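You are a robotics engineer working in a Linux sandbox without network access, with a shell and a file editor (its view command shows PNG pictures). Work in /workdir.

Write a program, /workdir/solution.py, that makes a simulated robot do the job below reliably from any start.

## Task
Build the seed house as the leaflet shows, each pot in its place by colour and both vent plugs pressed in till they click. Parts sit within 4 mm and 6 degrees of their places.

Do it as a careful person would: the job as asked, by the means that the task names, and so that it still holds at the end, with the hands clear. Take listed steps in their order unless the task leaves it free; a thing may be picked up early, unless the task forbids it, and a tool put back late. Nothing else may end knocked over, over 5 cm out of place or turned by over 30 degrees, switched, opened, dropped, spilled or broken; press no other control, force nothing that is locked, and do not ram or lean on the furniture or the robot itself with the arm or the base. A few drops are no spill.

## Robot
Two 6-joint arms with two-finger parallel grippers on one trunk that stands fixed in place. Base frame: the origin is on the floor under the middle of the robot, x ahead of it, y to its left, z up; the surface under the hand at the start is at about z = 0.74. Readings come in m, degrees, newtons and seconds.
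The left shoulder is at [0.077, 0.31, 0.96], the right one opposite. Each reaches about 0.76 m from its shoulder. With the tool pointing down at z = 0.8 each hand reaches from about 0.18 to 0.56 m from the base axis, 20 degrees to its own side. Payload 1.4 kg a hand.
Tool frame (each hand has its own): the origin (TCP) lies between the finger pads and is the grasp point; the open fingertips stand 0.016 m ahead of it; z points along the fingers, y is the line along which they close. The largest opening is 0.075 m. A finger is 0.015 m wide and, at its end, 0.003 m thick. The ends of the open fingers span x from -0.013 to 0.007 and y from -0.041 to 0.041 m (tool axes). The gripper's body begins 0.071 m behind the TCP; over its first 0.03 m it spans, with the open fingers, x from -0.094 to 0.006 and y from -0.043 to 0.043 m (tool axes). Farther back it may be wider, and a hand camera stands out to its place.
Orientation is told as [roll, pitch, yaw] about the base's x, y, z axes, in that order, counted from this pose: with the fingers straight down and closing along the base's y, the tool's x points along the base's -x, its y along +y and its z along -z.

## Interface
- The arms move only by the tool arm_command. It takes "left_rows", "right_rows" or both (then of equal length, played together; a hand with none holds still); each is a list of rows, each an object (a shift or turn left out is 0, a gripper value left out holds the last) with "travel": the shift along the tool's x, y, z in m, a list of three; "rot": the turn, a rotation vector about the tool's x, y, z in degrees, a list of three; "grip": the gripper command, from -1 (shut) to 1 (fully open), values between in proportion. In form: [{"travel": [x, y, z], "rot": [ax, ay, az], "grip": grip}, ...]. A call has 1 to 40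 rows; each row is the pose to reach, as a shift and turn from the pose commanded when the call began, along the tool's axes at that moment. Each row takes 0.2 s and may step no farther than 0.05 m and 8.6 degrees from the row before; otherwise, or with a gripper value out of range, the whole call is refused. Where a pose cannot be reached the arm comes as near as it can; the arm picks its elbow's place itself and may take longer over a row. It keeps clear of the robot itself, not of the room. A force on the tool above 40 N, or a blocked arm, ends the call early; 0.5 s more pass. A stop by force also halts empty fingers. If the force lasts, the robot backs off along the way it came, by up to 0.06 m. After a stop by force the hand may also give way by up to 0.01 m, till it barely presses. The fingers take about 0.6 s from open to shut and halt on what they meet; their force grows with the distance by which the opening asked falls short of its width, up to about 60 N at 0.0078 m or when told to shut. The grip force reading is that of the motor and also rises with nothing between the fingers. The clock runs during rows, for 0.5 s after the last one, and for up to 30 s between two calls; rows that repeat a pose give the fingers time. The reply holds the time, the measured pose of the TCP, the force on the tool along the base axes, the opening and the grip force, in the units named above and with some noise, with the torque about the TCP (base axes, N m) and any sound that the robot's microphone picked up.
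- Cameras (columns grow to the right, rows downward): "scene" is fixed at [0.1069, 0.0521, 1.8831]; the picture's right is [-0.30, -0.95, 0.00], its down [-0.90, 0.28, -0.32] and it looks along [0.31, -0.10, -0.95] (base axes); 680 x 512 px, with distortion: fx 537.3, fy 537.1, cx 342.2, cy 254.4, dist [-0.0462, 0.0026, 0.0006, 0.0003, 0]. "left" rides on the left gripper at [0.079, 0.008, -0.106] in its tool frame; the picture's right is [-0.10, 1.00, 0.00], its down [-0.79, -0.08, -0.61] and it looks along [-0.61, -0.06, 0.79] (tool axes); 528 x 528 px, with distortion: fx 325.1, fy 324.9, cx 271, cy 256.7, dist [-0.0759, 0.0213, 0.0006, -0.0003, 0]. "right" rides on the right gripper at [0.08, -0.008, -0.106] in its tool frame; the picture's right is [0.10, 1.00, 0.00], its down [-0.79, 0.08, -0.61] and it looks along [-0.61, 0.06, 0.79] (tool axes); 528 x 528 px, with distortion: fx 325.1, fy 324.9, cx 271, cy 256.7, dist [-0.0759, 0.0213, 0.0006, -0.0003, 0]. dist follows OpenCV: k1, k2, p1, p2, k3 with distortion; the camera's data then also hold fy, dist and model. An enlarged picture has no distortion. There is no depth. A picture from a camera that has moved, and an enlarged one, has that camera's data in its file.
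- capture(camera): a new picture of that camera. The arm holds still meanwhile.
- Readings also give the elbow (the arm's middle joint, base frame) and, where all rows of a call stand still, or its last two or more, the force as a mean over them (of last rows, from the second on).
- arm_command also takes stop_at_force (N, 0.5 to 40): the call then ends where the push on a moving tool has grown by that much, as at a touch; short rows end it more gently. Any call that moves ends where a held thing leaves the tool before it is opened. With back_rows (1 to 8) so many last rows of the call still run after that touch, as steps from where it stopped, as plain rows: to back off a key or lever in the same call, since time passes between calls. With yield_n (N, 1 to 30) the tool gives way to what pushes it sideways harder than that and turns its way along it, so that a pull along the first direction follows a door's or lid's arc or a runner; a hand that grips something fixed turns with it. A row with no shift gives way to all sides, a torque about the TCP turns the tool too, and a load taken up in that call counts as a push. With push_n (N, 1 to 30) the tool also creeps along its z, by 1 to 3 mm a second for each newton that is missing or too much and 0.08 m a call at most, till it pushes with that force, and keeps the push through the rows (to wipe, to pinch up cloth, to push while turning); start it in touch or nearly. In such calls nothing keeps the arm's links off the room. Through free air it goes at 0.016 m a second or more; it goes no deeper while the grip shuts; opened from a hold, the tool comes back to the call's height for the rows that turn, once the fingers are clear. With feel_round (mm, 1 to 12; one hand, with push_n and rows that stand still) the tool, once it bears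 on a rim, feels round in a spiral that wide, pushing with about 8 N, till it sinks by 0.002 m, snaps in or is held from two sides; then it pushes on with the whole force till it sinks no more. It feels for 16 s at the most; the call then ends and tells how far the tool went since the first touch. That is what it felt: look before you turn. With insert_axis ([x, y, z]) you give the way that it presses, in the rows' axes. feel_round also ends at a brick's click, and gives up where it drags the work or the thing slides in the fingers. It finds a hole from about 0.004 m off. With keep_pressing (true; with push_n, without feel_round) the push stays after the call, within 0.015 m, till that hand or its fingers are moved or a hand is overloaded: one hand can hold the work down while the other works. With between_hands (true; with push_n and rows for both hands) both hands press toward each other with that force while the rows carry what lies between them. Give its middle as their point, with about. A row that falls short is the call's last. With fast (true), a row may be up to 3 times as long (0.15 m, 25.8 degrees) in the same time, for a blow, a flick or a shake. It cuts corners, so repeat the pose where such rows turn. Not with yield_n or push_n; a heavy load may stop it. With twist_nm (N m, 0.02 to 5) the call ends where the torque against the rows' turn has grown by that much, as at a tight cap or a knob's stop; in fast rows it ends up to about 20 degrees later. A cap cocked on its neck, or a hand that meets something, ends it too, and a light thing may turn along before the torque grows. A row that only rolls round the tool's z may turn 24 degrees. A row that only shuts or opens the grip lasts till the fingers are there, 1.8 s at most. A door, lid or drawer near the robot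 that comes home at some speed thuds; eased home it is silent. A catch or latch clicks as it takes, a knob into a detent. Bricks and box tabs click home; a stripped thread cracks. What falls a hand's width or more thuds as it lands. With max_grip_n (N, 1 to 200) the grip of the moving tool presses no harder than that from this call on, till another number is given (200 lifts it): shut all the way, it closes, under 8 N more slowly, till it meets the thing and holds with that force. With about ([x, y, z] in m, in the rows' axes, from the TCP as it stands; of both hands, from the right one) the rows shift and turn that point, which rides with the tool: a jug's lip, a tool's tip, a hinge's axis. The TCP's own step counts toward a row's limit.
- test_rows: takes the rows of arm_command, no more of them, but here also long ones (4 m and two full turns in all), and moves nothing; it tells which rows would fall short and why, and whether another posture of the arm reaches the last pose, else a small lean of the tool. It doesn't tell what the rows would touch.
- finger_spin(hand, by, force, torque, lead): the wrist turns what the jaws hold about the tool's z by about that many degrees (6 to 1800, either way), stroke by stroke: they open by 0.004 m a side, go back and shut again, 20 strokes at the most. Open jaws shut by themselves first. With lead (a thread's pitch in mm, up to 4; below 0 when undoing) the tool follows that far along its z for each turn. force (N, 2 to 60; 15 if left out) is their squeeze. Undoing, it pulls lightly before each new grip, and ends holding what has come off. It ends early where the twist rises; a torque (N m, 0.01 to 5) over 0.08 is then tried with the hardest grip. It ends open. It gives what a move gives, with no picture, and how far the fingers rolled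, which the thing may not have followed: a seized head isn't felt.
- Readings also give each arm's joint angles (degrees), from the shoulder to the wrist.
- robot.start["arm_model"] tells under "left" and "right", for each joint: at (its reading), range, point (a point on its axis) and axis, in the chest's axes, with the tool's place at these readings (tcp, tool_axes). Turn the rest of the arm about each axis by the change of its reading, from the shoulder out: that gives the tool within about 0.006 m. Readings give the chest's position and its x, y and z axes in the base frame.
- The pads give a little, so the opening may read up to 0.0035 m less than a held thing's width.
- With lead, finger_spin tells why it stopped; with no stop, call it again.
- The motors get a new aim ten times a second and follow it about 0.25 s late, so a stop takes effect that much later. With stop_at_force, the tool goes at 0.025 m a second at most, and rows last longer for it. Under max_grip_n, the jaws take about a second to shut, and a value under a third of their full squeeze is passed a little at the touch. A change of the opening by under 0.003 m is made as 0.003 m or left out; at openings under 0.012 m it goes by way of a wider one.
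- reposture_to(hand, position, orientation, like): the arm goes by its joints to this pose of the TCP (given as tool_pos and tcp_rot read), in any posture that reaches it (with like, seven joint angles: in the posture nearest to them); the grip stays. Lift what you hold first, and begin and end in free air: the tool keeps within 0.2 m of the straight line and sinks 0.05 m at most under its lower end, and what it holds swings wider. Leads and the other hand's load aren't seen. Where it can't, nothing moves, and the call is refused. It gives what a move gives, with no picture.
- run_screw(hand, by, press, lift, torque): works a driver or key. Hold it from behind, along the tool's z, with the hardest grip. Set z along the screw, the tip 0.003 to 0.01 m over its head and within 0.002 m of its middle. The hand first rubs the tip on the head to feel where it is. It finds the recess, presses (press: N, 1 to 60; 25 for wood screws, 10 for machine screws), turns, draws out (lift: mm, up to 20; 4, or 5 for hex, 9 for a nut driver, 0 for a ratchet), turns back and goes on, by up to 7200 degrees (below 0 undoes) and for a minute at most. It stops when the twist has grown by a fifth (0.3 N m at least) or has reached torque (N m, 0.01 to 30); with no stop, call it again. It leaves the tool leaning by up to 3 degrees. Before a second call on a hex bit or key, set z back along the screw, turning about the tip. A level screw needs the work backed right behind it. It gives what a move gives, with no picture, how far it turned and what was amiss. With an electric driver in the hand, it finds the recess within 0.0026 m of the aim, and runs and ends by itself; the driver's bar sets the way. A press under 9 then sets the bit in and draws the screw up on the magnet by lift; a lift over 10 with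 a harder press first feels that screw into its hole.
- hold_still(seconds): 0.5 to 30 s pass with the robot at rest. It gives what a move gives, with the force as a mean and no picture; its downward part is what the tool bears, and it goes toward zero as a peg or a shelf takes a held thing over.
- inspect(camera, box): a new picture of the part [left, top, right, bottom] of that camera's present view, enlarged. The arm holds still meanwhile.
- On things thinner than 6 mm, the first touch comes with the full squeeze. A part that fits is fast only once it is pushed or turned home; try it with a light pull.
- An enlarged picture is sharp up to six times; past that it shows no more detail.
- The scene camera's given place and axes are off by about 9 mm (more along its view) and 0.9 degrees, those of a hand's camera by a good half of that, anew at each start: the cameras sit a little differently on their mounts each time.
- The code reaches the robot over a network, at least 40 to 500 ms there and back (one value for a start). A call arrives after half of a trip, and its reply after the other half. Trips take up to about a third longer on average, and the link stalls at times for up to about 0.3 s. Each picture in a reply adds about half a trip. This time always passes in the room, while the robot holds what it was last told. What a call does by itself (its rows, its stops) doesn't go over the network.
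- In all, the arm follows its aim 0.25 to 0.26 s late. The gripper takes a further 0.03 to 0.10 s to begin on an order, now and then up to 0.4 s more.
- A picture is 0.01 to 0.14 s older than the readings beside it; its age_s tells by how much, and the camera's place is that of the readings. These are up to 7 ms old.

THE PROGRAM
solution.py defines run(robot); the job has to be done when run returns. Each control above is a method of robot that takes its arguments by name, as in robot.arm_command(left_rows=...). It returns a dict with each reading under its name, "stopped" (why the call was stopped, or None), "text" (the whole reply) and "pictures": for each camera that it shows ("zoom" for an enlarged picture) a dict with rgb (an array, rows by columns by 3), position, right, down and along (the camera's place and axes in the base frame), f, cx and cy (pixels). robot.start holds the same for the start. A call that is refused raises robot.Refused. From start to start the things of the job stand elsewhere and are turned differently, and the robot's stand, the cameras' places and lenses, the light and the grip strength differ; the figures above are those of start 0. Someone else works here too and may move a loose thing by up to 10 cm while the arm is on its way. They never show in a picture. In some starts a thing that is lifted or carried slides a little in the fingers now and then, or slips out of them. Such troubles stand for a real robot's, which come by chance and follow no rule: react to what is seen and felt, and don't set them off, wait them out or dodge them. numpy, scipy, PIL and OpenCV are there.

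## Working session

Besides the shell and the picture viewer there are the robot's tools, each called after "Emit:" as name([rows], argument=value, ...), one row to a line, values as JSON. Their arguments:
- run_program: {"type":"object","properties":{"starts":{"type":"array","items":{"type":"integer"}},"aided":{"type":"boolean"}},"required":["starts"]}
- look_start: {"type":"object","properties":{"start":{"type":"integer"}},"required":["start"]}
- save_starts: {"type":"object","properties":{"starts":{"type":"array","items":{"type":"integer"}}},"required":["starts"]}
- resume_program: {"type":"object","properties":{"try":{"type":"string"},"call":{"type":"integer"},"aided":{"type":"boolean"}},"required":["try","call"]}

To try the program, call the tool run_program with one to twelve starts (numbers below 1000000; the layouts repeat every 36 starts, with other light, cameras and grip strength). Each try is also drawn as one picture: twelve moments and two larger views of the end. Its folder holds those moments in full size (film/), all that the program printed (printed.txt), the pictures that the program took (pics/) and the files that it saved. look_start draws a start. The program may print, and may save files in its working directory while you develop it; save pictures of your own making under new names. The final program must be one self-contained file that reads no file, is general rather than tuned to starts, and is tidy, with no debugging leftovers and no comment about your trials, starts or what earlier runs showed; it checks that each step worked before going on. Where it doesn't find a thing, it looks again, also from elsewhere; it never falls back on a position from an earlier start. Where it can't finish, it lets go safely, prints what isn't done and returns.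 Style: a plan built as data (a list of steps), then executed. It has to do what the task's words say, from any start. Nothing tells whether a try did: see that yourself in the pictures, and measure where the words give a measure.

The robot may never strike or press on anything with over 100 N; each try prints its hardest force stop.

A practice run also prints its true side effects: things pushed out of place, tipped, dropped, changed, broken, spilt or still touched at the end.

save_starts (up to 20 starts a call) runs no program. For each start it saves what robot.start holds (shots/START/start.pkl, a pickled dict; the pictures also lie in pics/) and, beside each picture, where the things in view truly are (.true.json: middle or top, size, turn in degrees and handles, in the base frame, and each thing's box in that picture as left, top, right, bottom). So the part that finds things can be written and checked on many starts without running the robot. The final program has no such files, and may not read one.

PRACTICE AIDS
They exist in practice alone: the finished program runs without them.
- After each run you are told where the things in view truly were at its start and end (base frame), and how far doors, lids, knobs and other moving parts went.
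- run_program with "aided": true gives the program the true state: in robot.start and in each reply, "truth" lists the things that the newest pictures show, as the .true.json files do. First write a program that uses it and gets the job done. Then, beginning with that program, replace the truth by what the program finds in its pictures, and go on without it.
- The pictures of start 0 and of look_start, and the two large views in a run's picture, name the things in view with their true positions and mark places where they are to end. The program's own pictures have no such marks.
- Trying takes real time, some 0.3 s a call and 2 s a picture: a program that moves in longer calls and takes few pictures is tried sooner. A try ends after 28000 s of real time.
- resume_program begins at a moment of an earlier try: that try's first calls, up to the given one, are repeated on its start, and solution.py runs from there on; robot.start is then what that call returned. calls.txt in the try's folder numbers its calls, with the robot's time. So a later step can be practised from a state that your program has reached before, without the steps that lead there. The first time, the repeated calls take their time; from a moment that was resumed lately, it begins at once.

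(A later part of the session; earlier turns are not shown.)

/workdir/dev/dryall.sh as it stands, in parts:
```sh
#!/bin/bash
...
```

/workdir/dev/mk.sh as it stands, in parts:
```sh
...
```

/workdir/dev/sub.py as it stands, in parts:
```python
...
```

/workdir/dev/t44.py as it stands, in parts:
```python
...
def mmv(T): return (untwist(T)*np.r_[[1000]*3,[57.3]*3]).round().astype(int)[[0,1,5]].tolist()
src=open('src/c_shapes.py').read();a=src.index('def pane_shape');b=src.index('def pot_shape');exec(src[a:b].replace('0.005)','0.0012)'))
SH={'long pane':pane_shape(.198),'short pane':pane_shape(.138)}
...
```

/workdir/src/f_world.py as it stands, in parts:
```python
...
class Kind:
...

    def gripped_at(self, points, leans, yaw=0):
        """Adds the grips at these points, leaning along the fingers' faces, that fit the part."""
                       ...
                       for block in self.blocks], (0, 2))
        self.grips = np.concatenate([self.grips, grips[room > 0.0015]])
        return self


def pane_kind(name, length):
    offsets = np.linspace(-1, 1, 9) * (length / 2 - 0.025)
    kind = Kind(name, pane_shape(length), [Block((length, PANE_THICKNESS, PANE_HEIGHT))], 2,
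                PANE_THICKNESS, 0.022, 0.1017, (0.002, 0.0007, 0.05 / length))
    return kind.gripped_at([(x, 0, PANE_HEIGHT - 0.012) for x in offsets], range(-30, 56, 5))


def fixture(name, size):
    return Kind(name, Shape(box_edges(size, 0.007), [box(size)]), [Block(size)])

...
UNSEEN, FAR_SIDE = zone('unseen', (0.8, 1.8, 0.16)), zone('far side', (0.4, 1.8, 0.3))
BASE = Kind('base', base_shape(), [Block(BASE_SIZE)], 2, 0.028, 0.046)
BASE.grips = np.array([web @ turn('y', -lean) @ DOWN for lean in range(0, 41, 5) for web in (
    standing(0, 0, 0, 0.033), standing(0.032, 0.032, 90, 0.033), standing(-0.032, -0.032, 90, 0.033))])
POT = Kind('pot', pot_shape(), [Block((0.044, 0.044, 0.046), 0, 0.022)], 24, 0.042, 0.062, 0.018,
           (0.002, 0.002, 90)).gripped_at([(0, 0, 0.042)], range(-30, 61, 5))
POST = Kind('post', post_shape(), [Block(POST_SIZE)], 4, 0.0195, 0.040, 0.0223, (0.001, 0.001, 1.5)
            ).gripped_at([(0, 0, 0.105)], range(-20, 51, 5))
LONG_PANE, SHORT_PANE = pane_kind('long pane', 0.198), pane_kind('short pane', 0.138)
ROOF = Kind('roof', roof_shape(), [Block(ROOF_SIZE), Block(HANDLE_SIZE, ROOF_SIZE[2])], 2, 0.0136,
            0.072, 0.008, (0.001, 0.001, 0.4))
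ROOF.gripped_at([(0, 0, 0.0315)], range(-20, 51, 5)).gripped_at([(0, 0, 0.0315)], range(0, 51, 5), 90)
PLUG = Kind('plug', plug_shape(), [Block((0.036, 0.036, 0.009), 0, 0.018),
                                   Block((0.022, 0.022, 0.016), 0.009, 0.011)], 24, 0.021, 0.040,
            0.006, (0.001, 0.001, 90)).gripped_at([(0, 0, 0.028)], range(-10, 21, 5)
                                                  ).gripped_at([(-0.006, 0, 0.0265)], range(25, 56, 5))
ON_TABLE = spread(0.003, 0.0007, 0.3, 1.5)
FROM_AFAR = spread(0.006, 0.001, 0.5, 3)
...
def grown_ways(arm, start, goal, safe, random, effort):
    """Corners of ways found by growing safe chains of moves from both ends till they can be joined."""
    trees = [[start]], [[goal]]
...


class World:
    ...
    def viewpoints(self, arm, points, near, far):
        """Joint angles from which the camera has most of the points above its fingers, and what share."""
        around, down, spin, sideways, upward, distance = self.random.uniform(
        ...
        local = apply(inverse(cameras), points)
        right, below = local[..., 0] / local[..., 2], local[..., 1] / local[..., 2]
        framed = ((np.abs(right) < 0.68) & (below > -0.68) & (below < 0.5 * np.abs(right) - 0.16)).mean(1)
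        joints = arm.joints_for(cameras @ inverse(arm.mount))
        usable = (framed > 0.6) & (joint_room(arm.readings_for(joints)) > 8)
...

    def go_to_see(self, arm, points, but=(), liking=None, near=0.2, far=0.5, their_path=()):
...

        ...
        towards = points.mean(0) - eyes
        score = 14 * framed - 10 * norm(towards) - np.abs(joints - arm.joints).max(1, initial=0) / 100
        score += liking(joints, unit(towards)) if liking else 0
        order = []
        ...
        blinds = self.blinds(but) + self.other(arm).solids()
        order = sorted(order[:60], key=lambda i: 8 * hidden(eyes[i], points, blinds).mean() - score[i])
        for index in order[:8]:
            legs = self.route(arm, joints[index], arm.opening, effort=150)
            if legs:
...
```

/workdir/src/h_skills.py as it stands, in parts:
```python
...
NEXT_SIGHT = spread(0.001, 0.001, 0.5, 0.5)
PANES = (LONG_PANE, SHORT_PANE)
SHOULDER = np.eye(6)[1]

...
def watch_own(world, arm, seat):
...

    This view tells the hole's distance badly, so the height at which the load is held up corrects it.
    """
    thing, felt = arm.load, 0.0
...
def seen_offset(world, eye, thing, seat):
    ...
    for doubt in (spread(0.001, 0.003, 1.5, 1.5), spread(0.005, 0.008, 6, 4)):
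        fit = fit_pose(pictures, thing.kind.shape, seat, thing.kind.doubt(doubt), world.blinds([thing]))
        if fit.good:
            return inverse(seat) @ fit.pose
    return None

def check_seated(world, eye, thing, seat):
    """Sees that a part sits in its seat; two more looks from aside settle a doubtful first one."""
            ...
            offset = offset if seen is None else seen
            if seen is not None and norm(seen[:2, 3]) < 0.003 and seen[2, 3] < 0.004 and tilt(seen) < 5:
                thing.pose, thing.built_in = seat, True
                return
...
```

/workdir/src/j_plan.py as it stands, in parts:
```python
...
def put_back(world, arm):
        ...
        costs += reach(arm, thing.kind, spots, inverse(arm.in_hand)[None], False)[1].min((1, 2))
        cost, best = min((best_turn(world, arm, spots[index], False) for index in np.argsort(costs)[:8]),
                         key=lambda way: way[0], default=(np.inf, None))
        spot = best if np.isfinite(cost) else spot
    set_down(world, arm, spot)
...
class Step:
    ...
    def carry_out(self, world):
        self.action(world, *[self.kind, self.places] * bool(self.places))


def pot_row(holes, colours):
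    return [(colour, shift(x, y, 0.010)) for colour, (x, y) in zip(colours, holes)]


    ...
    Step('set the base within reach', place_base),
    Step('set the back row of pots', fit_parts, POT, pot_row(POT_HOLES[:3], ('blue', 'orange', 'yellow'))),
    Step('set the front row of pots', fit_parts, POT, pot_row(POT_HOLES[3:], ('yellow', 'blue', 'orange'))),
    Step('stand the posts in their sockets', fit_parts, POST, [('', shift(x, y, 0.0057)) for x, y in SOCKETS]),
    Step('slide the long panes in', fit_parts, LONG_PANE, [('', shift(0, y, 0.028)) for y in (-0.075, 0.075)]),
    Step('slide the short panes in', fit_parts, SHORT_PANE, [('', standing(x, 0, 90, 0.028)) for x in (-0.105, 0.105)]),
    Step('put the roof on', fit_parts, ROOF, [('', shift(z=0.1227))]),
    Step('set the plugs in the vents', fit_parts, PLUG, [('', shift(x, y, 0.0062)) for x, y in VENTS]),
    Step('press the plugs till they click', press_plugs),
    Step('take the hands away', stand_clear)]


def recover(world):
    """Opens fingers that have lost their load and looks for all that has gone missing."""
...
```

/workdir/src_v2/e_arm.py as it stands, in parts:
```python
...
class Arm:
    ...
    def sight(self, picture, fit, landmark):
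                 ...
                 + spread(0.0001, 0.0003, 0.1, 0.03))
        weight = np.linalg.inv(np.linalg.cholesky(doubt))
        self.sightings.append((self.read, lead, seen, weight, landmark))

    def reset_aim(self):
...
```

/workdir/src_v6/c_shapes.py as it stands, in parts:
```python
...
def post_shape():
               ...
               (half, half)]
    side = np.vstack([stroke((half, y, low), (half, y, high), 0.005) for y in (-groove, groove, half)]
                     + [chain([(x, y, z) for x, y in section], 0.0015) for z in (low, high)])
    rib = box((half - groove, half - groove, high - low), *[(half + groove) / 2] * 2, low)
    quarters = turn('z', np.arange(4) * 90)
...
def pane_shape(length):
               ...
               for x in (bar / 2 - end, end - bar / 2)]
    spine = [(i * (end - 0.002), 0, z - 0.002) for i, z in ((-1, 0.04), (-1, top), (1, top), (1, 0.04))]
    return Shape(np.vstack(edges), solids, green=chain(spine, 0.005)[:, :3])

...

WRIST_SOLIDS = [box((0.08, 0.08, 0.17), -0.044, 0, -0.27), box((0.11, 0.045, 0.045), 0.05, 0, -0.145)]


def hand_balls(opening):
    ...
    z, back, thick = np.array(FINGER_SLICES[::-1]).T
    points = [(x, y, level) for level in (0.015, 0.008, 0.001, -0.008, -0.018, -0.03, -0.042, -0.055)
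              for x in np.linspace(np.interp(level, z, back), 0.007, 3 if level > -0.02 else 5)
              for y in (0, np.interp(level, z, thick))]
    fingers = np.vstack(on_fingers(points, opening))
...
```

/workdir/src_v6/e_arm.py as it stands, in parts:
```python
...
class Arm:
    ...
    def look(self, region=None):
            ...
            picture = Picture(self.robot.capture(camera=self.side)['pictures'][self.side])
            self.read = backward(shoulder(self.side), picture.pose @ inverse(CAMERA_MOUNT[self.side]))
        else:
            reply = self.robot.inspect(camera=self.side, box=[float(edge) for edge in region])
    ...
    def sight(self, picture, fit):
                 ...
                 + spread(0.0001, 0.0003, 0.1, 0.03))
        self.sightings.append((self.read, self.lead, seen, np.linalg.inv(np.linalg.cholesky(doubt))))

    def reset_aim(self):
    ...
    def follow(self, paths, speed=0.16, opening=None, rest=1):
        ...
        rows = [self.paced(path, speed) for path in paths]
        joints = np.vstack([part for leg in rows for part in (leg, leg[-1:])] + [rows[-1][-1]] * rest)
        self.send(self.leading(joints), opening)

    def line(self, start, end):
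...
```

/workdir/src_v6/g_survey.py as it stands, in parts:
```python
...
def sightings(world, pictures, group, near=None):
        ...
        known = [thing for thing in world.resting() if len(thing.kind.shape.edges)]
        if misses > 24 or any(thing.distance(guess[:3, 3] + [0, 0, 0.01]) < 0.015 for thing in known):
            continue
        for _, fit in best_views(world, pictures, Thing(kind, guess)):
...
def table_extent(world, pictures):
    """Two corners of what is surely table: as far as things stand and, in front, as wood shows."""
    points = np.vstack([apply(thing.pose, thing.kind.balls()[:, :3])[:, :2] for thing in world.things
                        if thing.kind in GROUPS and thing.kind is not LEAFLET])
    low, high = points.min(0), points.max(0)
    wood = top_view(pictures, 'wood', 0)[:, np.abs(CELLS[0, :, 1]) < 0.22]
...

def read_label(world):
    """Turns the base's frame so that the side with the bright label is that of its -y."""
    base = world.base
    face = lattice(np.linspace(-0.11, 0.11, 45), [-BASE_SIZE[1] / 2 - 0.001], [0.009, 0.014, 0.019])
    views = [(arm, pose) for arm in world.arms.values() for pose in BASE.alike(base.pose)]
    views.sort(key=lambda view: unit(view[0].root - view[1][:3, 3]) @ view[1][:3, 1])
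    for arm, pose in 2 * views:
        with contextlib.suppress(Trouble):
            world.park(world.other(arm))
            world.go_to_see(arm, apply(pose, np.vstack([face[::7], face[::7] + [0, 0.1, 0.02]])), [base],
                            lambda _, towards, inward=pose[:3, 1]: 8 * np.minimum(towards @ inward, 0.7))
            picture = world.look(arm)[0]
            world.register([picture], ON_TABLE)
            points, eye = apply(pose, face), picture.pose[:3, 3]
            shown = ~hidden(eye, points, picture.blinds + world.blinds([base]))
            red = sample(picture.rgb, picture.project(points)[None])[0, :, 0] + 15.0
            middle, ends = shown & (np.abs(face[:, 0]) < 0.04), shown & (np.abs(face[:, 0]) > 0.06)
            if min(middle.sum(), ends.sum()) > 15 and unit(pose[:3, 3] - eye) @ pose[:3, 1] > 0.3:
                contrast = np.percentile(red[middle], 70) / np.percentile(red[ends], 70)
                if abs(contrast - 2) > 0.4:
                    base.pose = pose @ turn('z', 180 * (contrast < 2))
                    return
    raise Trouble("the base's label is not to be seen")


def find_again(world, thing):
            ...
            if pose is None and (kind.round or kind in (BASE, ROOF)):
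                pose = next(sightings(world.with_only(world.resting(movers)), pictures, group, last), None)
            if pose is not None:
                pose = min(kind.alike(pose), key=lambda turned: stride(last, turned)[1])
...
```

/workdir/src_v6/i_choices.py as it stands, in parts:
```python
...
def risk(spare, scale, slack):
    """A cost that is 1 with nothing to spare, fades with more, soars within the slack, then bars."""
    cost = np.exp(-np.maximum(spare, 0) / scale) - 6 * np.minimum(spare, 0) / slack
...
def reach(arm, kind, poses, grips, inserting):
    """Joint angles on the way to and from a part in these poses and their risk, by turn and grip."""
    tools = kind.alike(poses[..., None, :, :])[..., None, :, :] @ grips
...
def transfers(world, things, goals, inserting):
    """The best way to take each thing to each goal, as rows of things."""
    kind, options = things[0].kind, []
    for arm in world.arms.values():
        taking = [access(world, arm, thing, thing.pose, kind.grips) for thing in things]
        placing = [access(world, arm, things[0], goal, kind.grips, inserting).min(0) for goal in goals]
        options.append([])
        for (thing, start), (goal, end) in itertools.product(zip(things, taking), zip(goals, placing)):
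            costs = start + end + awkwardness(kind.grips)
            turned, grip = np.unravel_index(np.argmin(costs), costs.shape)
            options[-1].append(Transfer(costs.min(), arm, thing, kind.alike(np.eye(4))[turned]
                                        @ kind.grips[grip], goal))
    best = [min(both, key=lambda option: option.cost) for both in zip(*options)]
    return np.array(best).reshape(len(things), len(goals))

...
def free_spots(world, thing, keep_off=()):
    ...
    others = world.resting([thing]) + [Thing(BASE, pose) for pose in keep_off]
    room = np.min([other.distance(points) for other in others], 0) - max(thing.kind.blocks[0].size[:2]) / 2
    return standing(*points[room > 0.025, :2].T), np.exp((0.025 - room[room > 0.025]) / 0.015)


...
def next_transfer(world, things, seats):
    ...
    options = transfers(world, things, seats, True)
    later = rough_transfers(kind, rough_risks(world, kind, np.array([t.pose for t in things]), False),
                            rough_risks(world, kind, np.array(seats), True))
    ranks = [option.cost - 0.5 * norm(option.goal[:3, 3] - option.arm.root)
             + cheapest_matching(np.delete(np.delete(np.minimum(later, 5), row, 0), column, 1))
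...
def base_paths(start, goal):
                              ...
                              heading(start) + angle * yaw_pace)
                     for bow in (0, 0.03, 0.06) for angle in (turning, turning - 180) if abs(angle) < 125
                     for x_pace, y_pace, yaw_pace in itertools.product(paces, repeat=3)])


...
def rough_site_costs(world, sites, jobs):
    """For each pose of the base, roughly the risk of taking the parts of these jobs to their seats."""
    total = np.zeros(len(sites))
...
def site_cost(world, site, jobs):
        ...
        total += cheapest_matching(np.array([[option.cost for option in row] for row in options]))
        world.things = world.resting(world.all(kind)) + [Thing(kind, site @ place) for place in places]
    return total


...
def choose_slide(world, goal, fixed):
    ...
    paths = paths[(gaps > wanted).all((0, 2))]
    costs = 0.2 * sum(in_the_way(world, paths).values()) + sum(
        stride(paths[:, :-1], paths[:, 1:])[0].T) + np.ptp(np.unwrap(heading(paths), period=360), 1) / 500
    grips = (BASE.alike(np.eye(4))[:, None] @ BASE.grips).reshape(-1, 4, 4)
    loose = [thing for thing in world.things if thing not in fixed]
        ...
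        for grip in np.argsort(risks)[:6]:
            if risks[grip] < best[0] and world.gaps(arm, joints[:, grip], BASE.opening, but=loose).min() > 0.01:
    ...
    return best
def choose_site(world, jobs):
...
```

```bash
cd /workdir && python3 - <<'E'
exec(open('dev/sub.py').read())
sub('c_shapes','''    side = np.vstack([stroke((half, y, low), (half, y, high), 0.005) for y in (-groove, groove, half)]
                     + [chain([(x, y, z) for x, y in section], 0.0015) for z in (low, high)])
''','''    upright = [stroke((half, y, low), (half, y, high), 0.005) for y in (-groove, groove, half)]
    ends = [chain([(x, y, z) for x, y in section], 0.0015) for z in (low, high)]
    side = np.vstack(upright + ends)
''')
sub('c_shapes','''    spine = [(i * (end - 0.002), 0, z - 0.002) for i, z in ((-1, 0.04), (-1, top), (1, top), (1, 0.04))]
''','''    spine = [(side * (end - 0.002), 0, z - 0.002)
             for side, z in ((-1, 0.04), (-1, top), (1, top), (1, 0.04))]
''')
sub('c_shapes','''WRIST_SOLIDS = [box((0.08, 0.08, 0.17), -0.044, 0, -0.27), box((0.11, 0.045, 0.045), 0.05, 0, -0.145)]''','''WRIST_SOLIDS = [box((0.08, 0.08, 0.17), -0.044, 0, -0.27),
                box((0.11, 0.045, 0.045), 0.05, 0, -0.145)]''')
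sub('c_shapes','''    points = [(x, y, level) for level in (0.015, 0.008, 0.001, -0.008, -0.018, -0.03, -0.042, -0.055)
''','''    points = [(x, y, level)
              for level in (0.015, 0.008, 0.001, -0.008, -0.018, -0.03, -0.042, -0.055)
''')
sub('e_arm','''            self.read = backward(shoulder(self.side), picture.pose @ inverse(CAMERA_MOUNT[self.side]))
''','''            tool = picture.pose @ inverse(CAMERA_MOUNT[self.side])
            self.read = backward(shoulder(self.side), tool)
''')
sub('e_arm','''        self.sightings.append((self.read, self.lead, seen, np.linalg.inv(np.linalg.cholesky(doubt))))
''','''        weight = np.linalg.inv(np.linalg.cholesky(doubt))
        self.sightings.append((self.read, self.lead, seen, weight))
''')
sub('e_arm','''        joints = np.vstack([part for leg in rows for part in (leg, leg[-1:])] + [rows[-1][-1]] * rest)
        self.send(self.leading(joints), opening)
''','''        rows = [part for leg in rows for part in (leg, leg[-1])] + [rows[-1][-1]] * rest
        self.send(self.leading(np.vstack(rows)), opening)
''')
sub('f_world','''BASE.grips = np.array([web @ turn('y', -lean) @ DOWN for lean in range(0, 41, 5) for web in (
    standing(0, 0, 0, 0.033), standing(0.032, 0.032, 90, 0.033), standing(-0.032, -0.032, 90, 0.033))])
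POT = Kind('pot', pot_shape(), [Block((0.044, 0.044, 0.046), 0, 0.022)], 24, 0.042, 0.062, 0.018,
           (0.002, 0.002, 90)).gripped_at([(0, 0, 0.042)], range(-30, 61, 5))
POST = Kind('post', post_shape(), [Block(POST_SIZE)], 4, 0.0195, 0.040, 0.0223, (0.001, 0.001, 1.5)
            ).gripped_at([(0, 0, 0.105)], range(-20, 51, 5))
LONG_PANE, SHORT_PANE = pane_kind('long pane', 0.198), pane_kind('short pane', 0.138)
ROOF = Kind('roof', roof_shape(), [Block(ROOF_SIZE), Block(HANDLE_SIZE, ROOF_SIZE[2])], 2, 0.0136,
            0.072, 0.008, (0.001, 0.001, 0.4))
ROOF.gripped_at([(0, 0, 0.0315)], range(-20, 51, 5)).gripped_at([(0, 0, 0.0315)], range(0, 51, 5), 90)
PLUG = Kind('plug', plug_shape(), [Block((0.036, 0.036, 0.009), 0, 0.018),
                                   Block((0.022, 0.022, 0.016), 0.009, 0.011)], 24, 0.021, 0.040,
            0.006, (0.001, 0.001, 90)).gripped_at([(0, 0, 0.028)], range(-10, 21, 5)
                                                  ).gripped_at([(-0.006, 0, 0.0265)], range(25, 56, 5))
''','''BASE.grips = np.array([standing(*web, z=0.033) @ turn('y', -lean) @ DOWN for lean in range(0, 41, 5)
                       for web in ((0, 0, 0), (0.032, 0.032, 90), (-0.032, -0.032, 90))])

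POT = Kind('pot', pot_shape(), [Block((0.044, 0.044, 0.046), rounding=0.022)],
           turns=24, width=0.042, opening=0.062, depth=0.018, play=(0.002, 0.002, 90))
POT.add_grips([(0, 0, 0.042)], range(-30, 61, 5))

POST = Kind('post', post_shape(), [Block(POST_SIZE)],
            turns=4, width=0.0195, opening=0.040, depth=0.0223, play=(0.001, 0.001, 1.5))
POST.add_grips([(0, 0, 0.105)], range(-20, 51, 5))

PANES = LONG_PANE, SHORT_PANE = pane_kind('long pane', 0.198), pane_kind('short pane', 0.138)

ROOF = Kind('roof', roof_shape(), [Block(ROOF_SIZE), Block(HANDLE_SIZE, ROOF_SIZE[2])],
            turns=2, width=0.0136, opening=0.072, depth=0.008, play=(0.001, 0.001, 0.4))
ROOF.add_grips([(0, 0, 0.0315)], range(-20, 51, 5))
ROOF.add_grips([(0, 0, 0.0315)], range(0, 51, 5), yaw=90)

PLUG = Kind('plug', plug_shape(),
            [Block((0.036, 0.036, 0.009), 0, 0.018), Block((0.022, 0.022, 0.016), 0.009, 0.011)],
            turns=24, width=0.021, opening=0.040, depth=0.006, play=(0.001, 0.001, 90))
PLUG.add_grips([(0, 0, 0.028)], range(-10, 21, 5))
PLUG.add_grips([(-0.006, 0, 0.0265)], range(25, 56, 5))

''')
sub('f_world','''BASE = Kind('base', base_shape(), [Block(BASE_SIZE)], 2, 0.028, 0.046)''','''
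BASE = Kind('base', base_shape(), [Block(BASE_SIZE)], turns=2, width=0.028, opening=0.046)''')
sub('f_world','def gripped_at(','def add_grips(')
sub('f_world','''grips[room > 0.0015]])
        return self
''','''grips[room > 0.0015]])
''')
sub('f_world','''    offsets = np.linspace(-1, 1, 9) * (length / 2 - 0.025)
    kind = Kind(name, pane_shape(length), [Block((length, PANE_THICKNESS, PANE_HEIGHT))], 2,
                PANE_THICKNESS, 0.022, 0.1017, (0.002, 0.0007, 0.05 / length))
    return kind.gripped_at([(x, 0, PANE_HEIGHT - 0.012) for x in offsets], range(-30, 56, 5))
''','''    kind = Kind(name, pane_shape(length), [Block((length, PANE_THICKNESS, PANE_HEIGHT))],
                turns=2, width=PANE_THICKNESS, opening=0.022, depth=0.1017,
                play=(0.002, 0.0007, 0.05 / length))
    offsets = np.linspace(-1, 1, 9) * (length / 2 - 0.025)
    kind.add_grips([(x, 0, PANE_HEIGHT - 0.012) for x in offsets], range(-30, 56, 5))
    return kind
''')
sub('h_skills','PANES = (LONG_PANE, SHORT_PANE)\n','')
sub('f_world','"""Corners of ways found by growing safe chains of moves from both ends till they can be joined."""','"""Corners of ways found by growing safe chains of moves from both ends till they meet."""')
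sub('f_world','"""Joint angles from which the camera has most of the points above its fingers, and what share."""','"""Joint angles from which most points show above the fingers, and the share that does."""')
sub('f_world','''        framed = ((np.abs(right) < 0.68) & (below > -0.68) & (below < 0.5 * np.abs(right) - 0.16)).mean(1)
''','''        framed = np.mean((aside < 0.68) & (below > -0.68) & (below < 0.5 * aside - 0.16), 1)
''')
sub('f_world','right, below = local[..., 0] / local[..., 2], local[..., 1] / local[..., 2]','aside, below = np.abs(local[..., 0] / local[..., 2]), local[..., 1] / local[..., 2]')
sub('f_world','''        score = 14 * framed - 10 * norm(towards) - np.abs(joints - arm.joints).max(1, initial=0) / 100
''','''        score = 14 * framed - 10 * norm(towards) - np.abs(joints - arm.joints).max(1) / 100
''')
sub('f_world','''        order = sorted(order[:60], key=lambda i: 8 * hidden(eyes[i], points, blinds).mean() - score[i])
''','''        order = sorted(order[:60],
                       key=lambda i: 8 * hidden(eyes[i], points, blinds).mean() - score[i])
''')
sub('g_survey','''        if misses > 24 or any(thing.distance(guess[:3, 3] + [0, 0, 0.01]) < 0.015 for thing in known):
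''','''        middle = guess[:3, 3] + [0, 0, 0.01]
        if misses > 24 or any(thing.distance(middle) < 0.015 for thing in known):
''')
sub('g_survey','''    points = np.vstack([apply(thing.pose, thing.kind.balls()[:, :3])[:, :2] for thing in world.things
                        if thing.kind in GROUPS and thing.kind is not LEAFLET])
''','''    points = np.vstack([apply(thing.pose, thing.kind.balls()[:, :3]) for thing in world.things
                        if thing.kind in GROUPS and thing.kind is not LEAFLET])[:, :2]
''')
sub('g_survey','''def read_label(world):
    """Turns the base's frame so that the side with the bright label is that of its -y."""
    base = world.base
    face = lattice(np.linspace(-0.11, 0.11, 45), [-BASE_SIZE[1] / 2 - 0.001], [0.009, 0.014, 0.019])
    views = [(arm, pose) for arm in world.arms.values() for pose in BASE.alike(base.pose)]
    views.sort(key=lambda view: unit(view[0].root - view[1][:3, 3]) @ view[1][:3, 1])
    for arm, pose in 2 * views:
        with contextlib.suppress(Trouble):
            world.park(world.other(arm))
            world.go_to_see(arm, apply(pose, np.vstack([face[::7], face[::7] + [0, 0.1, 0.02]])), [base],
                            lambda _, towards, inward=pose[:3, 1]: 8 * np.minimum(towards @ inward, 0.7))
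            picture = world.look(arm)[0]
            world.register([picture], ON_TABLE)
            points, eye = apply(pose, face), picture.pose[:3, 3]
            shown = ~hidden(eye, points, picture.blinds + world.blinds([base]))
            red = sample(picture.rgb, picture.project(points)[None])[0, :, 0] + 15.0
            middle, ends = shown & (np.abs(face[:, 0]) < 0.04), shown & (np.abs(face[:, 0]) > 0.06)
            if min(middle.sum(), ends.sum()) > 15 and unit(pose[:3, 3] - eye) @ pose[:3, 1] > 0.3:
                contrast = np.percentile(red[middle], 70) / np.percentile(red[ends], 70)
                if abs(contrast - 2) > 0.4:
                    base.pose = pose @ turn('z', 180 * (contrast < 2))
                    return
    raise Trouble("the base's label is not to be seen")
''','''def face_contrast(world, arm, pose):
    """How many times brighter than its ends the middle of the base's -y side is in this pose."""
    face = lattice(np.linspace(-0.11, 0.11, 45), [-BASE_SIZE[1] / 2 - 0.001], [0.009, 0.014, 0.019])
    inward, wanted = pose[:3, 1], np.vstack([face[::7], face[::7] + [0, 0.1, 0.02]])
    world.park(world.other(arm))
    world.go_to_see(arm, apply(pose, wanted), [world.base],
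                    lambda _, towards: 8 * np.minimum(towards @ inward, 0.7))
    picture = world.look(arm)[0]
    world.register([picture], ON_TABLE)
    points, eye = apply(pose, face), picture.pose[:3, 3]
    shown = ~hidden(eye, points, picture.blinds + world.blinds([world.base]))
    middle, ends = shown & (np.abs(face[:, 0]) < 0.04), shown & (np.abs(face[:, 0]) > 0.06)
    if min(middle.sum(), ends.sum()) <= 15 or unit(pose[:3, 3] - eye) @ inward <= 0.3:
        raise Trouble("the base's side is hidden")
    red = sample(picture.rgb, picture.project(points)[None])[0, :, 0] + 15.0
    return np.percentile(red[middle], 70) / np.percentile(red[ends], 70)


def read_label(world):
    """Turns the base's frame so that the side with the bright label is that of its -y."""
    views = [(arm, pose) for arm in world.arms.values() for pose in BASE.alike(world.base.pose)]
    views.sort(key=lambda view: unit(view[0].root - view[1][:3, 3]) @ view[1][:3, 1])
    for arm, pose in 2 * views:
        with contextlib.suppress(Trouble):
            contrast = face_contrast(world, arm, pose)
            if abs(contrast - 2) > 0.4:
                world.base.pose = pose @ turn('z', 180 * (contrast < 2))
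                return
    raise Trouble("the base's label is not to be seen")
''')
sub('g_survey','''                pose = next(sightings(world.with_only(world.resting(movers)), pictures, group, last), None)
''','''                rest = world.with_only(world.resting(movers))
                pose = next(sightings(rest, pictures, group, last), None)
''')
sub('h_skills','''    This view tells the hole's distance badly, so the height at which the load is held up corrects it.
''','''    This view tells the hole's distance badly; the height at which the load is held up corrects it.
''')
sub('h_skills','''        fit = fit_pose(pictures, thing.kind.shape, seat, thing.kind.doubt(doubt), world.blinds([thing]))
''','''        fit = fit_pose(pictures, thing.kind.shape, seat, thing.kind.doubt(doubt),
                       world.blinds([thing]))
''')
sub('h_skills','''            if seen is not None and norm(seen[:2, 3]) < 0.003 and seen[2, 3] < 0.004 and tilt(seen) < 5:
''','''            if seen is not None and sits(seen):
''')
sub('h_skills','''def check_seated(''','''def sits(offset):
    return norm(offset[:2, 3]) < 0.003 and offset[2, 3] < 0.004 and tilt(offset) < 5


def check_seated(''')
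sub('i_choices','"""A cost that is 1 with nothing to spare, fades with more, soars within the slack, then bars."""','"""A cost that is 1 with nothing to spare, fades with more, soars in the slack, then bars."""')
sub('i_choices','"""Joint angles on the way to and from a part in these poses and their risk, by turn and grip."""','"""By turn and grip, joint angles to and from a part in these poses, and their risk."""')
sub('i_choices','''    kind, options = things[0].kind, []
    for arm in world.arms.values():
        taking = [access(world, arm, thing, thing.pose, kind.grips) for thing in things]
        placing = [access(world, arm, things[0], goal, kind.grips, inserting).min(0) for goal in goals]
        options.append([])
        for (thing, start), (goal, end) in itertools.product(zip(things, taking), zip(goals, placing)):
            costs = start + end + awkwardness(kind.grips)
            turned, grip = np.unravel_index(np.argmin(costs), costs.shape)
            options[-1].append(Transfer(costs.min(), arm, thing, kind.alike(np.eye(4))[turned]
                                        @ kind.grips[grip], goal))
''','''    kind, options = things[0].kind, []
    grips = kind.alike(np.eye(4))[:, None] @ kind.grips
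    for arm in world.arms.values():
        taking = [(thing, access(world, arm, thing, thing.pose, kind.grips)) for thing in things]
        placing = [(goal, access(world, arm, things[0], goal, kind.grips, inserting).min(0))
                   for goal in goals]
        options.append([])
        for (thing, start), (goal, end) in itertools.product(taking, placing):
            costs = start + end + awkwardness(kind.grips)
            grip = grips[np.unravel_index(np.argmin(costs), costs.shape)]
            options[-1].append(Transfer(costs.min(), arm, thing, grip, goal))
''')
sub('i_choices','''    room = np.min([other.distance(points) for other in others], 0) - max(thing.kind.blocks[0].size[:2]) / 2
''','''    room = np.min([other.distance(points) for other in others], 0)
    room -= max(thing.kind.blocks[0].size[:2]) / 2
''')
sub('i_choices','''    later = rough_transfers(kind, rough_risks(world, kind, np.array([t.pose for t in things]), False),
                            rough_risks(world, kind, np.array(seats), True))
''','''    taking = rough_risks(world, kind, np.array([thing.pose for thing in things]), False)
    later = rough_transfers(kind, taking, rough_risks(world, kind, np.array(seats), True))
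''')
sub('i_choices','''                     for bow in (0, 0.03, 0.06) for angle in (turning, turning - 180) if abs(angle) < 125
''','''                     for bow in (0, 0.03, 0.06)
                     for angle in (turning, turning - 180) if abs(angle) < 125
''')
sub('i_choices','"""For each pose of the base, roughly the risk of taking the parts of these jobs to their seats."""','"""For each pose of the base, roughly the risk of taking these jobs\' parts to their seats."""')
sub('i_choices','''        world.things = world.resting(world.all(kind)) + [Thing(kind, site @ place) for place in places]
''','''        world.things = world.resting(world.all(kind))
        world.things += [Thing(kind, site @ place) for place in places]
''')
sub('i_choices','''    costs = 0.2 * sum(in_the_way(world, paths).values()) + sum(
        stride(paths[:, :-1], paths[:, 1:])[0].T) + np.ptp(np.unwrap(heading(paths), period=360), 1) / 500
''','''    costs = (0.2 * sum(in_the_way(world, paths).values())
             + stride(paths[:, :-1], paths[:, 1:])[0].sum(1)
             + np.ptp(np.unwrap(heading(paths), period=360), 1) / 500)
''')
sub('i_choices','''            if risks[grip] < best[0] and world.gaps(arm, joints[:, grip], BASE.opening, but=loose).min() > 0.01:
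''','''            if (risks[grip] < best[0]
                    and world.gaps(arm, joints[:, grip], BASE.opening, but=loose).min() > 0.01):
''')
sub('i_choices','''    costs = rough_site_costs(world.with_only(fixed), sites, jobs) + nuisance
    best, checked = (site_cost(world.with_only(fixed), sites[0], jobs) + nuisance[0], None), 0
''','''    cleared = world.with_only(fixed)
    costs = rough_site_costs(cleared, sites, jobs) + nuisance
    best, checked = (site_cost(cleared, sites[0], jobs) + nuisance[0], None), 0
''')
sub('i_choices','site_cost(world.with_only(fixed), sites[index], jobs)','site_cost(cleared, sites[index], jobs)')
sub('j_plan','''        cost, best = min((best_turn(world, arm, spots[index], False) for index in np.argsort(costs)[:8]),
                         key=lambda way: way[0], default=(np.inf, None))
''','''        ways = [best_turn(world, arm, spots[index], False) for index in np.argsort(costs)[:8]]
        cost, best = min(ways, key=lambda way: way[0], default=(np.inf, None))
''')
sub('j_plan','''    Step('set the back row of pots', fit_parts, POT, pot_row(POT_HOLES[:3], ('blue', 'orange', 'yellow'))),
    Step('set the front row of pots', fit_parts, POT, pot_row(POT_HOLES[3:], ('yellow', 'blue', 'orange'))),
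    Step('stand the posts in their sockets', fit_parts, POST, [('', shift(x, y, 0.0057)) for x, y in SOCKETS]),
    Step('slide the long panes in', fit_parts, LONG_PANE, [('', shift(0, y, 0.028)) for y in (-0.075, 0.075)]),
    Step('slide the short panes in', fit_parts, SHORT_PANE, [('', standing(x, 0, 90, 0.028)) for x in (-0.105, 0.105)]),
    Step('put the roof on', fit_parts, ROOF, [('', shift(z=0.1227))]),
    Step('set the plugs in the vents', fit_parts, PLUG, [('', shift(x, y, 0.0062)) for x, y in VENTS]),
''','''    Step('set the back row of pots', fit_parts, POT,
         places_at(POT_HOLES[:3], 0.010, colours=('blue', 'orange', 'yellow'))),
    Step('set the front row of pots', fit_parts, POT,
         places_at(POT_HOLES[3:], 0.010, colours=('yellow', 'blue', 'orange'))),
    Step('stand the posts in their sockets', fit_parts, POST, places_at(SOCKETS, 0.0057)),
    Step('slide the long panes in', fit_parts, LONG_PANE,
         places_at([(0, -0.075), (0, 0.075)], 0.028)),
    Step('slide the short panes in', fit_parts, SHORT_PANE,
         places_at([(-0.105, 0), (0.105, 0)], 0.028, yaw=90)),
    Step('put the roof on', fit_parts, ROOF, places_at([(0, 0)], 0.1227)),
    Step('set the plugs in the vents', fit_parts, PLUG, places_at(VENTS, 0.0062)),
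''')
sub('j_plan','''def pot_row(holes, colours):
    return [(colour, shift(x, y, 0.010)) for colour, (x, y) in zip(colours, holes)]
''','''def places_at(spots, height, yaw=0, colours=itertools.repeat('')):
    return [(colour, standing(x, y, yaw, height)) for colour, (x, y) in zip(colours, spots)]
''')
sub('j_plan','''        self.action(world, *[self.kind, self.places] * bool(self.places))
''','''        if self.places:
            self.action(world, self.kind, self.places)
        else:
            self.action(world)
''')
E
for f in src/[a-y]_*.py; do awk -v f=$(basename $f .py) 'length>100{print f":"FNR": "$0}' $f; done; cat dev/lib.py; dev/dryall.sh $(seq 0 17)
```

```text
import glob,pickle,time,json,sys,os
for _f in sorted(glob.glob('/workdir/src/[a-y]_*.py')): exec(compile(open(_f).read(),_f,'exec'))
np.set_printoptions(precision=3,suppress=True,linewidth=170)
def draw(pic,items,s=2,im=None):
    if im is None: im=cv2.resize(pic.rgb,None,fx=s,fy=s,interpolation=cv2.INTER_CUBIC)
    for shape,pose,col in items:
        e=visible_edges(pic,shape,pose,())
        if len(e)==0: continue
        for u,v in pic.project(apply(pose,e[:,:3])): cv2.circle(im,(int(((u+.5)*s-.5)*16),int(((v+.5)*s-.5)*16)),14,col,-1,cv2.LINE_AA,4)
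    return im
def save(ims,name='a',cols=3,size=None):
    if size: ims=[cv2.resize(i,size,interpolation=cv2.INTER_AREA) for i in ims]
    h=max(i.shape[0] for i in ims);w=max(i.shape[1] for i in ims)
    ims=[np.pad(i,((0,h-i.shape[0]),(0,w-i.shape[1]),(0,0))) for i in ims];cols=min(cols,len(ims))
    while len(ims)%cols: ims.append(ims[0]*0)
    cv2.imwrite(f'/workdir/pics/{name}.png',np.vstack([np.hstack(ims[i:i+cols]) for i in range(0,len(ims),cols)])[...,::-1])
def loadlog(path):
    L=pickle.load(open(path+'/log.pkl','rb'))
    for e in L:
        if 'pic' in e:
            p=Picture.__new__(Picture);p.__dict__.update(e['pic']);e['pic']=p
    return L
0 poL0.0/0>T BASER(0.50,-0.01,17)>(0.35,-0.04,-0) t26 poR0.0/10 loR0.1/25 loR0.0/15 shR0.2/35 shR0.0/15 roL0.2/15 t34
1 poL0.0/0>T poL0.0/15>T BASEL(0.46,0.05,91)>(0.34,0.06,90) t27 poR0.0/20 loR0.2/35 loR0.1/20 shR0.1/15 shL0.2/35 roL0.0/10 t35
2 poL0.0/0>T BASEL(0.49,0.03,87)>(0.35,0.04,80) t28 poL0.2/-10 poL0.2/-15 loR0.1/30 loR0.1/20 shR0.1/15 shL0.1/35 roL0.1/10fr0.88 t36
3 BASER(0.52,0.07,4)>(0.35,-0.06,90) t16 poR0.0/10 loR0.1/30 loR0.1/25 shR0.1/30 shR0.1/25 roL0.1/20fr0.75 t23
4 BASEL(0.41,0.04,98)>(0.35,0.04,80) t24 poL0.2/-10 loR0.1/30 loR0.1/20 shR0.1/15 shL0.1/30 roL0.0/10fr0.88 t31
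5 BASER(0.47,0.00,90)>(0.35,-0.04,0) t23 poR0.0/10 loR0.1/25 loR0.0/15 shR0.2/35 shR0.0/15 roL0.1/20 t30
6 BASEL(0.44,0.01,90)>(0.35,-0.02,100) t19 poR0.0/10 loR0.2/35 loR0.1/15 shR0.1/30 shR0.0/15 roL0.1/15 t26
7 t10 poL0.4/-15 loR0.1/20 loR0.3/45 shR0.2/40 shR0.0/15 roL0.1/30 plL0.7/50 t17
8 BASEL(0.43,0.07,-1)>(0.38,0.06,20) t15 poR0.1/30 loR0.2/35 loR0.1/20 shL0.1/30 shR0.1/20 roL0.1/10 t23
9 poL0.0/0>T BASEL(0.42,0.09,92)>(0.31,-0.06,90) t25 poR0.0/10 loR0.1/20 loR0.0/15 shR0.1/25 shR0.0/15 roL0.0/15fr0.75 t32
10 poR0.0/0>T BASER(0.50,-0.07,10)>(0.37,-0.06,-10) t29 poR0.0/10 loR0.1/30 loR0.0/15 shR0.1/30 shR0.0/15 roL0.1/20fr0.88 t36
11 poL0.0/0>T BASEL(0.51,0.09,92)>(0.37,0.08,90) t16 poR0.3/50 loR0.1/20 loR0.3/45 shR0.1/20 shL0.1/35 roL0.1/15 t23
12 t8 poL0.2/-5 poL0.3/-20 loR0.2/35 loR0.0/15 shR0.0/15 shL0.2/40 roL0.1/15fr0.88 t16
13 t7 poR0.0/10 loR0.2/40 loR0.1/20 shR0.1/20 shL0.1/25 roL0.0/15 t14
14 BASEL(0.43,-0.01,96)>(0.37,-0.00,90) t24 poL0.1/-5 poL0.2/-15 loR0.2/35 loR0.1/15 shR0.2/40 shR0.0/15 roL0.1/20fr0.88 t32
15 BASEL(0.54,0.06,175)>(0.41,0.02,180) t9 poR0.1/25 loR0.1/20 loR0.3/45 shR0.1/20 shR0.5/55 roL0.5/25 t16
16 BASEL(0.50,-0.01,164)>(0.35,-0.04,180) t23 poR0.0/10 loR0.1/25 loR0.0/15 shR0.2/35 shR0.0/15 roL0.1/20 t30
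17 BASER(0.31,-0.03,-0)>(0.35,-0.04,0) t25 poL0.3/-5 loR0.1/25 loR0.0/15 shR0.2/35 shR0.0/15 roL0.1/15 t33
```

View /workdir/start0/pics/000_scene.png

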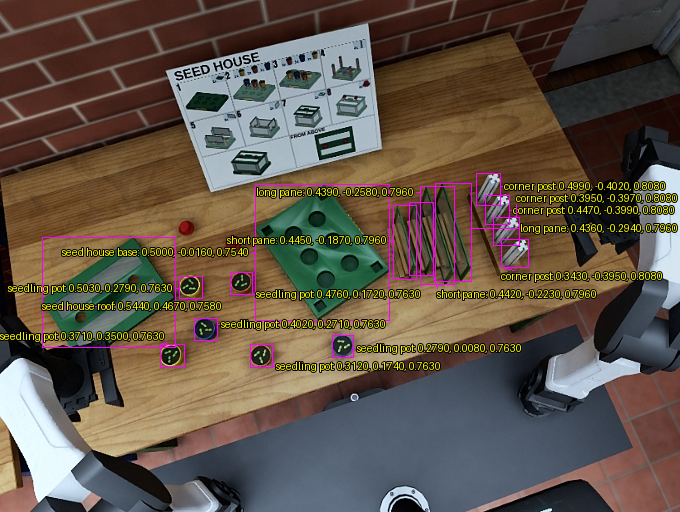

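```bash
cd /workdir && dev/dryall.sh $(seq 18 35); ls shots | tr '\n' ' '; ls pics | head -50 | tr '\n' ' '; cat dev/colours.py
```

```text
18 poL0.0/0>T BASEL(0.49,0.14,91)>(0.32,0.14,90) t13 poR0.1/35 loR0.1/25fr0.88 loL0.2/35 shR0.1/25 shL0.0/20 roL0.1/35fr0.75 t20
19 poL0.0/-5>T BASEL(0.44,0.16,9)>(0.32,0.14,-0) t10 poR0.1/25 loR0.1/30 loL0.1/20 shL0.1/25 shL0.1/10 roL0.5/25 t18
20 BASEL(0.46,0.09,-2)>(0.38,0.08,20) t16 poR0.0/15 loR0.1/25 loL0.2/40 shL0.1/30 shR0.1/20 roL0.5/35 t23
21 BASER(0.28,0.04,10)>(0.32,0.06,90) t18 poL0.2/-10 poL0.2/-20 loR0.1/35 loR0.1/20 shR0.1/15 shL0.1/30 roL0.0/10 t25
22 BASEL(0.47,0.09,4)>(0.38,0.06,20) t17 poR0.1/30 loR0.2/35 loR0.1/20 shL0.1/30 shR0.1/20 roL0.5/20 t24
23 poR0.0/5>T BASER(0.51,-0.02,90)>(0.37,-0.04,90) t16 poR0.0/10 loR0.1/30 loR0.0/15 shR0.1/30 shR0.0/15 roL0.1/20fr0.88 t24
24 poL0.0/0>T BASEL(0.50,0.15,92)>(0.38,0.14,90) t22 poR0.1/25 loL0.2/30 loL0.1/20 shL0.1/20 shL0.0/15 roL0.0/10 t30
25 BASEL(0.37,0.11,-179)>(0.37,0.06,-150) t16 poL0.3/-25 loR0.1/35 loR0.1/20 shL0.1/25 shR0.1/20 roL0.1/10 t24
26 poR0.0/20>T poL0.0/-5>T BASEL(0.47,0.04,-95)>(0.34,0.04,-90) t22 poR0.1/35 loR0.1/35 loR0.1/15 shR0.1/15 shL0.1/35 roL0.0/10fr0.88 t30
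27 poR0.0/10>T poL0.0/5>T BASER(0.55,-0.06,-92)>(0.35,-0.08,-80) t29 poR0.0/10 loR0.2/30 loR0.1/15 shR0.1/20 shR0.0/15 roL0.0/20fr0.88 t36
28 poL0.0/0>T BASEL(0.50,0.05,-98)>(0.34,0.04,-90) t18 poR0.0/15 loR0.1/35 loR0.1/15 shR0.1/15 shL0.2/35 roL0.1/20fr0.88 t26
29 t7 poL0.2/-15 poL0.5/-10 loR0.2/40 loR0.1/20 shR0.3/50 shR0.0/15 roL0.1/15fr0.88 plL0.6/50 t16
30 BASER(0.42,-0.00,-93)>(0.37,-0.00,-100) t26 poL0.2/-15 loR0.1/30 loR0.0/15 shR0.1/15 shL0.2/50 roL0.1/15fr0.88 t34
31 t8 poR0.2/-20 poR0.3/-20 poR0.4/-25 loR0.1/25 loR0.0/15 shR0.4/50 shR0.0/15 roL0.1/25 t16
32 BASEL(0.46,0.10,-89)>(0.31,-0.04,-90) t18 poL0.1/-5 loR0.1/20 loR0.0/15 shR0.1/25 shR0.0/15 roL0.1/15fr0.88 t25
33 poL0.0/-5>T BASEL(0.41,0.10,-90)>(0.32,0.08,-90) t17 poR0.2/40 loR0.2/35 loR0.1/20 shR0.1/20 shL0.1/25 roL0.0/5 t25
34 poR0.0/0>T BASER(0.46,-0.00,-90)>(0.34,-0.00,-80) t27 poR0.0/10 loR0.2/35 loR0.1/15 shR0.1/30 shR0.0/15 roL0.0/10fr0.88 t35
35 BASEL(0.49,-0.01,164)>(0.35,-0.04,180) t25 poR0.0/10 loR0.1/25 loR0.0/15 shR0.2/35 shR0.0/15 roL0.1/20 t32
0 1 10 11 12 13 14 15 16 17 18 19 2 20 21 22 23 24 25 26 27 28 29 3 30 31 32 33 34 35 4 5 6 7 8 9 a.png b.png c.png leaf.png m0.png m1.png m2.png m3.png o0.png o1.png exec(open('/workdir/dev/show.py').read().split("if __name__")[0])
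def warp(p,T,xs,ys):
    X,Y=np.meshgrid(xs,ys);u=p.project(apply(T,np.c_[X.ravel(),Y.ravel(),0*X.ravel()])).reshape(*X.shape,2)
    return cv2.remap(p.rgb,u[...,0].astype('f4'),u[...,1].astype('f4'),cv2.INTER_CUBIC)
def best(P,pts,normal,blind=()):
    def sc(p):
        e=p.pose[:3,3];d=e-pts.mean(0)
        return np.mean(p.covers(p.project(pts))&~hidden(e,pts,list(p.blinds)+list(blind)))**6*max(unit(d)@normal,0)**2*p.focal[0]/norm(d)
    return max(P,key=sc)
ims=[]
for d in sorted(glob.glob(f'runs/{sys.argv[1]}_start*')):
    F=loadfits(d);st=pickle.load(open(max(glob.glob(d+'/s*.pkl'),key=lambda f:int(f.split('/s')[-1][:-4])),'rb'))
    pose={t['kind']:t['pose'] for t in st['things']};L=pose['leaflet'];B=pose['base']
    tr=open(d+'/trace.txt').read();import re
    n0=int(re.search(r'#(\d+)',tr[tr.index('STEP stand the posts'):]).group(1));n1=int(re.search(r'#(\d+)',tr[tr.index('STEP put the roof'):]).group(1)) if 'STEP put the roof' in tr else len(F)
    P=[pics_of(e)[0] for e in F[2:n0][::2]];Q=[pics_of(e)[0] for e in F[n0:n1] if e['kind']=='base']
    p=best(P,apply(L,lattice([0,.05,.1],np.linspace(-.1,.1,5),[0])),L[:3,2])
    a=warp(p,L@turn('z',-90),np.linspace(-.12,.12,300),np.linspace(.135,.0,170))
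    T=B@shift(z=.056);q=best(Q,apply(T,lattice([-.08,0,.08],[-.05,.05],[0])),np.array([0,0,1.]))
    b=warp(q,T,np.linspace(-.11,.11,220),np.linspace(.065,-.065,130))
    T=B@shift(0,-.095,.014)@turn('x',90);face=apply(T,lattice(np.linspace(-.1,.1,7),[0],[0]))
    R=[pics_of(e)[0] for e in F if e['kind']=='base' and norm((e['guess']-B)[:3,3])<.005]
    q=best(R,face,T[:3,2],[s for k in('rack',) for s in placed([box((.2,.13,.1))],pose[k])])
    c=warp(q,T,np.linspace(-.11,.11,220),np.linspace(.02,-.02,40))
    im=np.hstack([a,np.vstack([b,c])]);cv2.putText(im,d.split('start')[1],(3,18),0,.6,(255,0,255),2);ims.append(im)
save(ims,'a',3)
```

```bash
cd /workdir && dev/mk.sh dev/full.py && wc -l solution.py
```

```text
2380 solution.py
```

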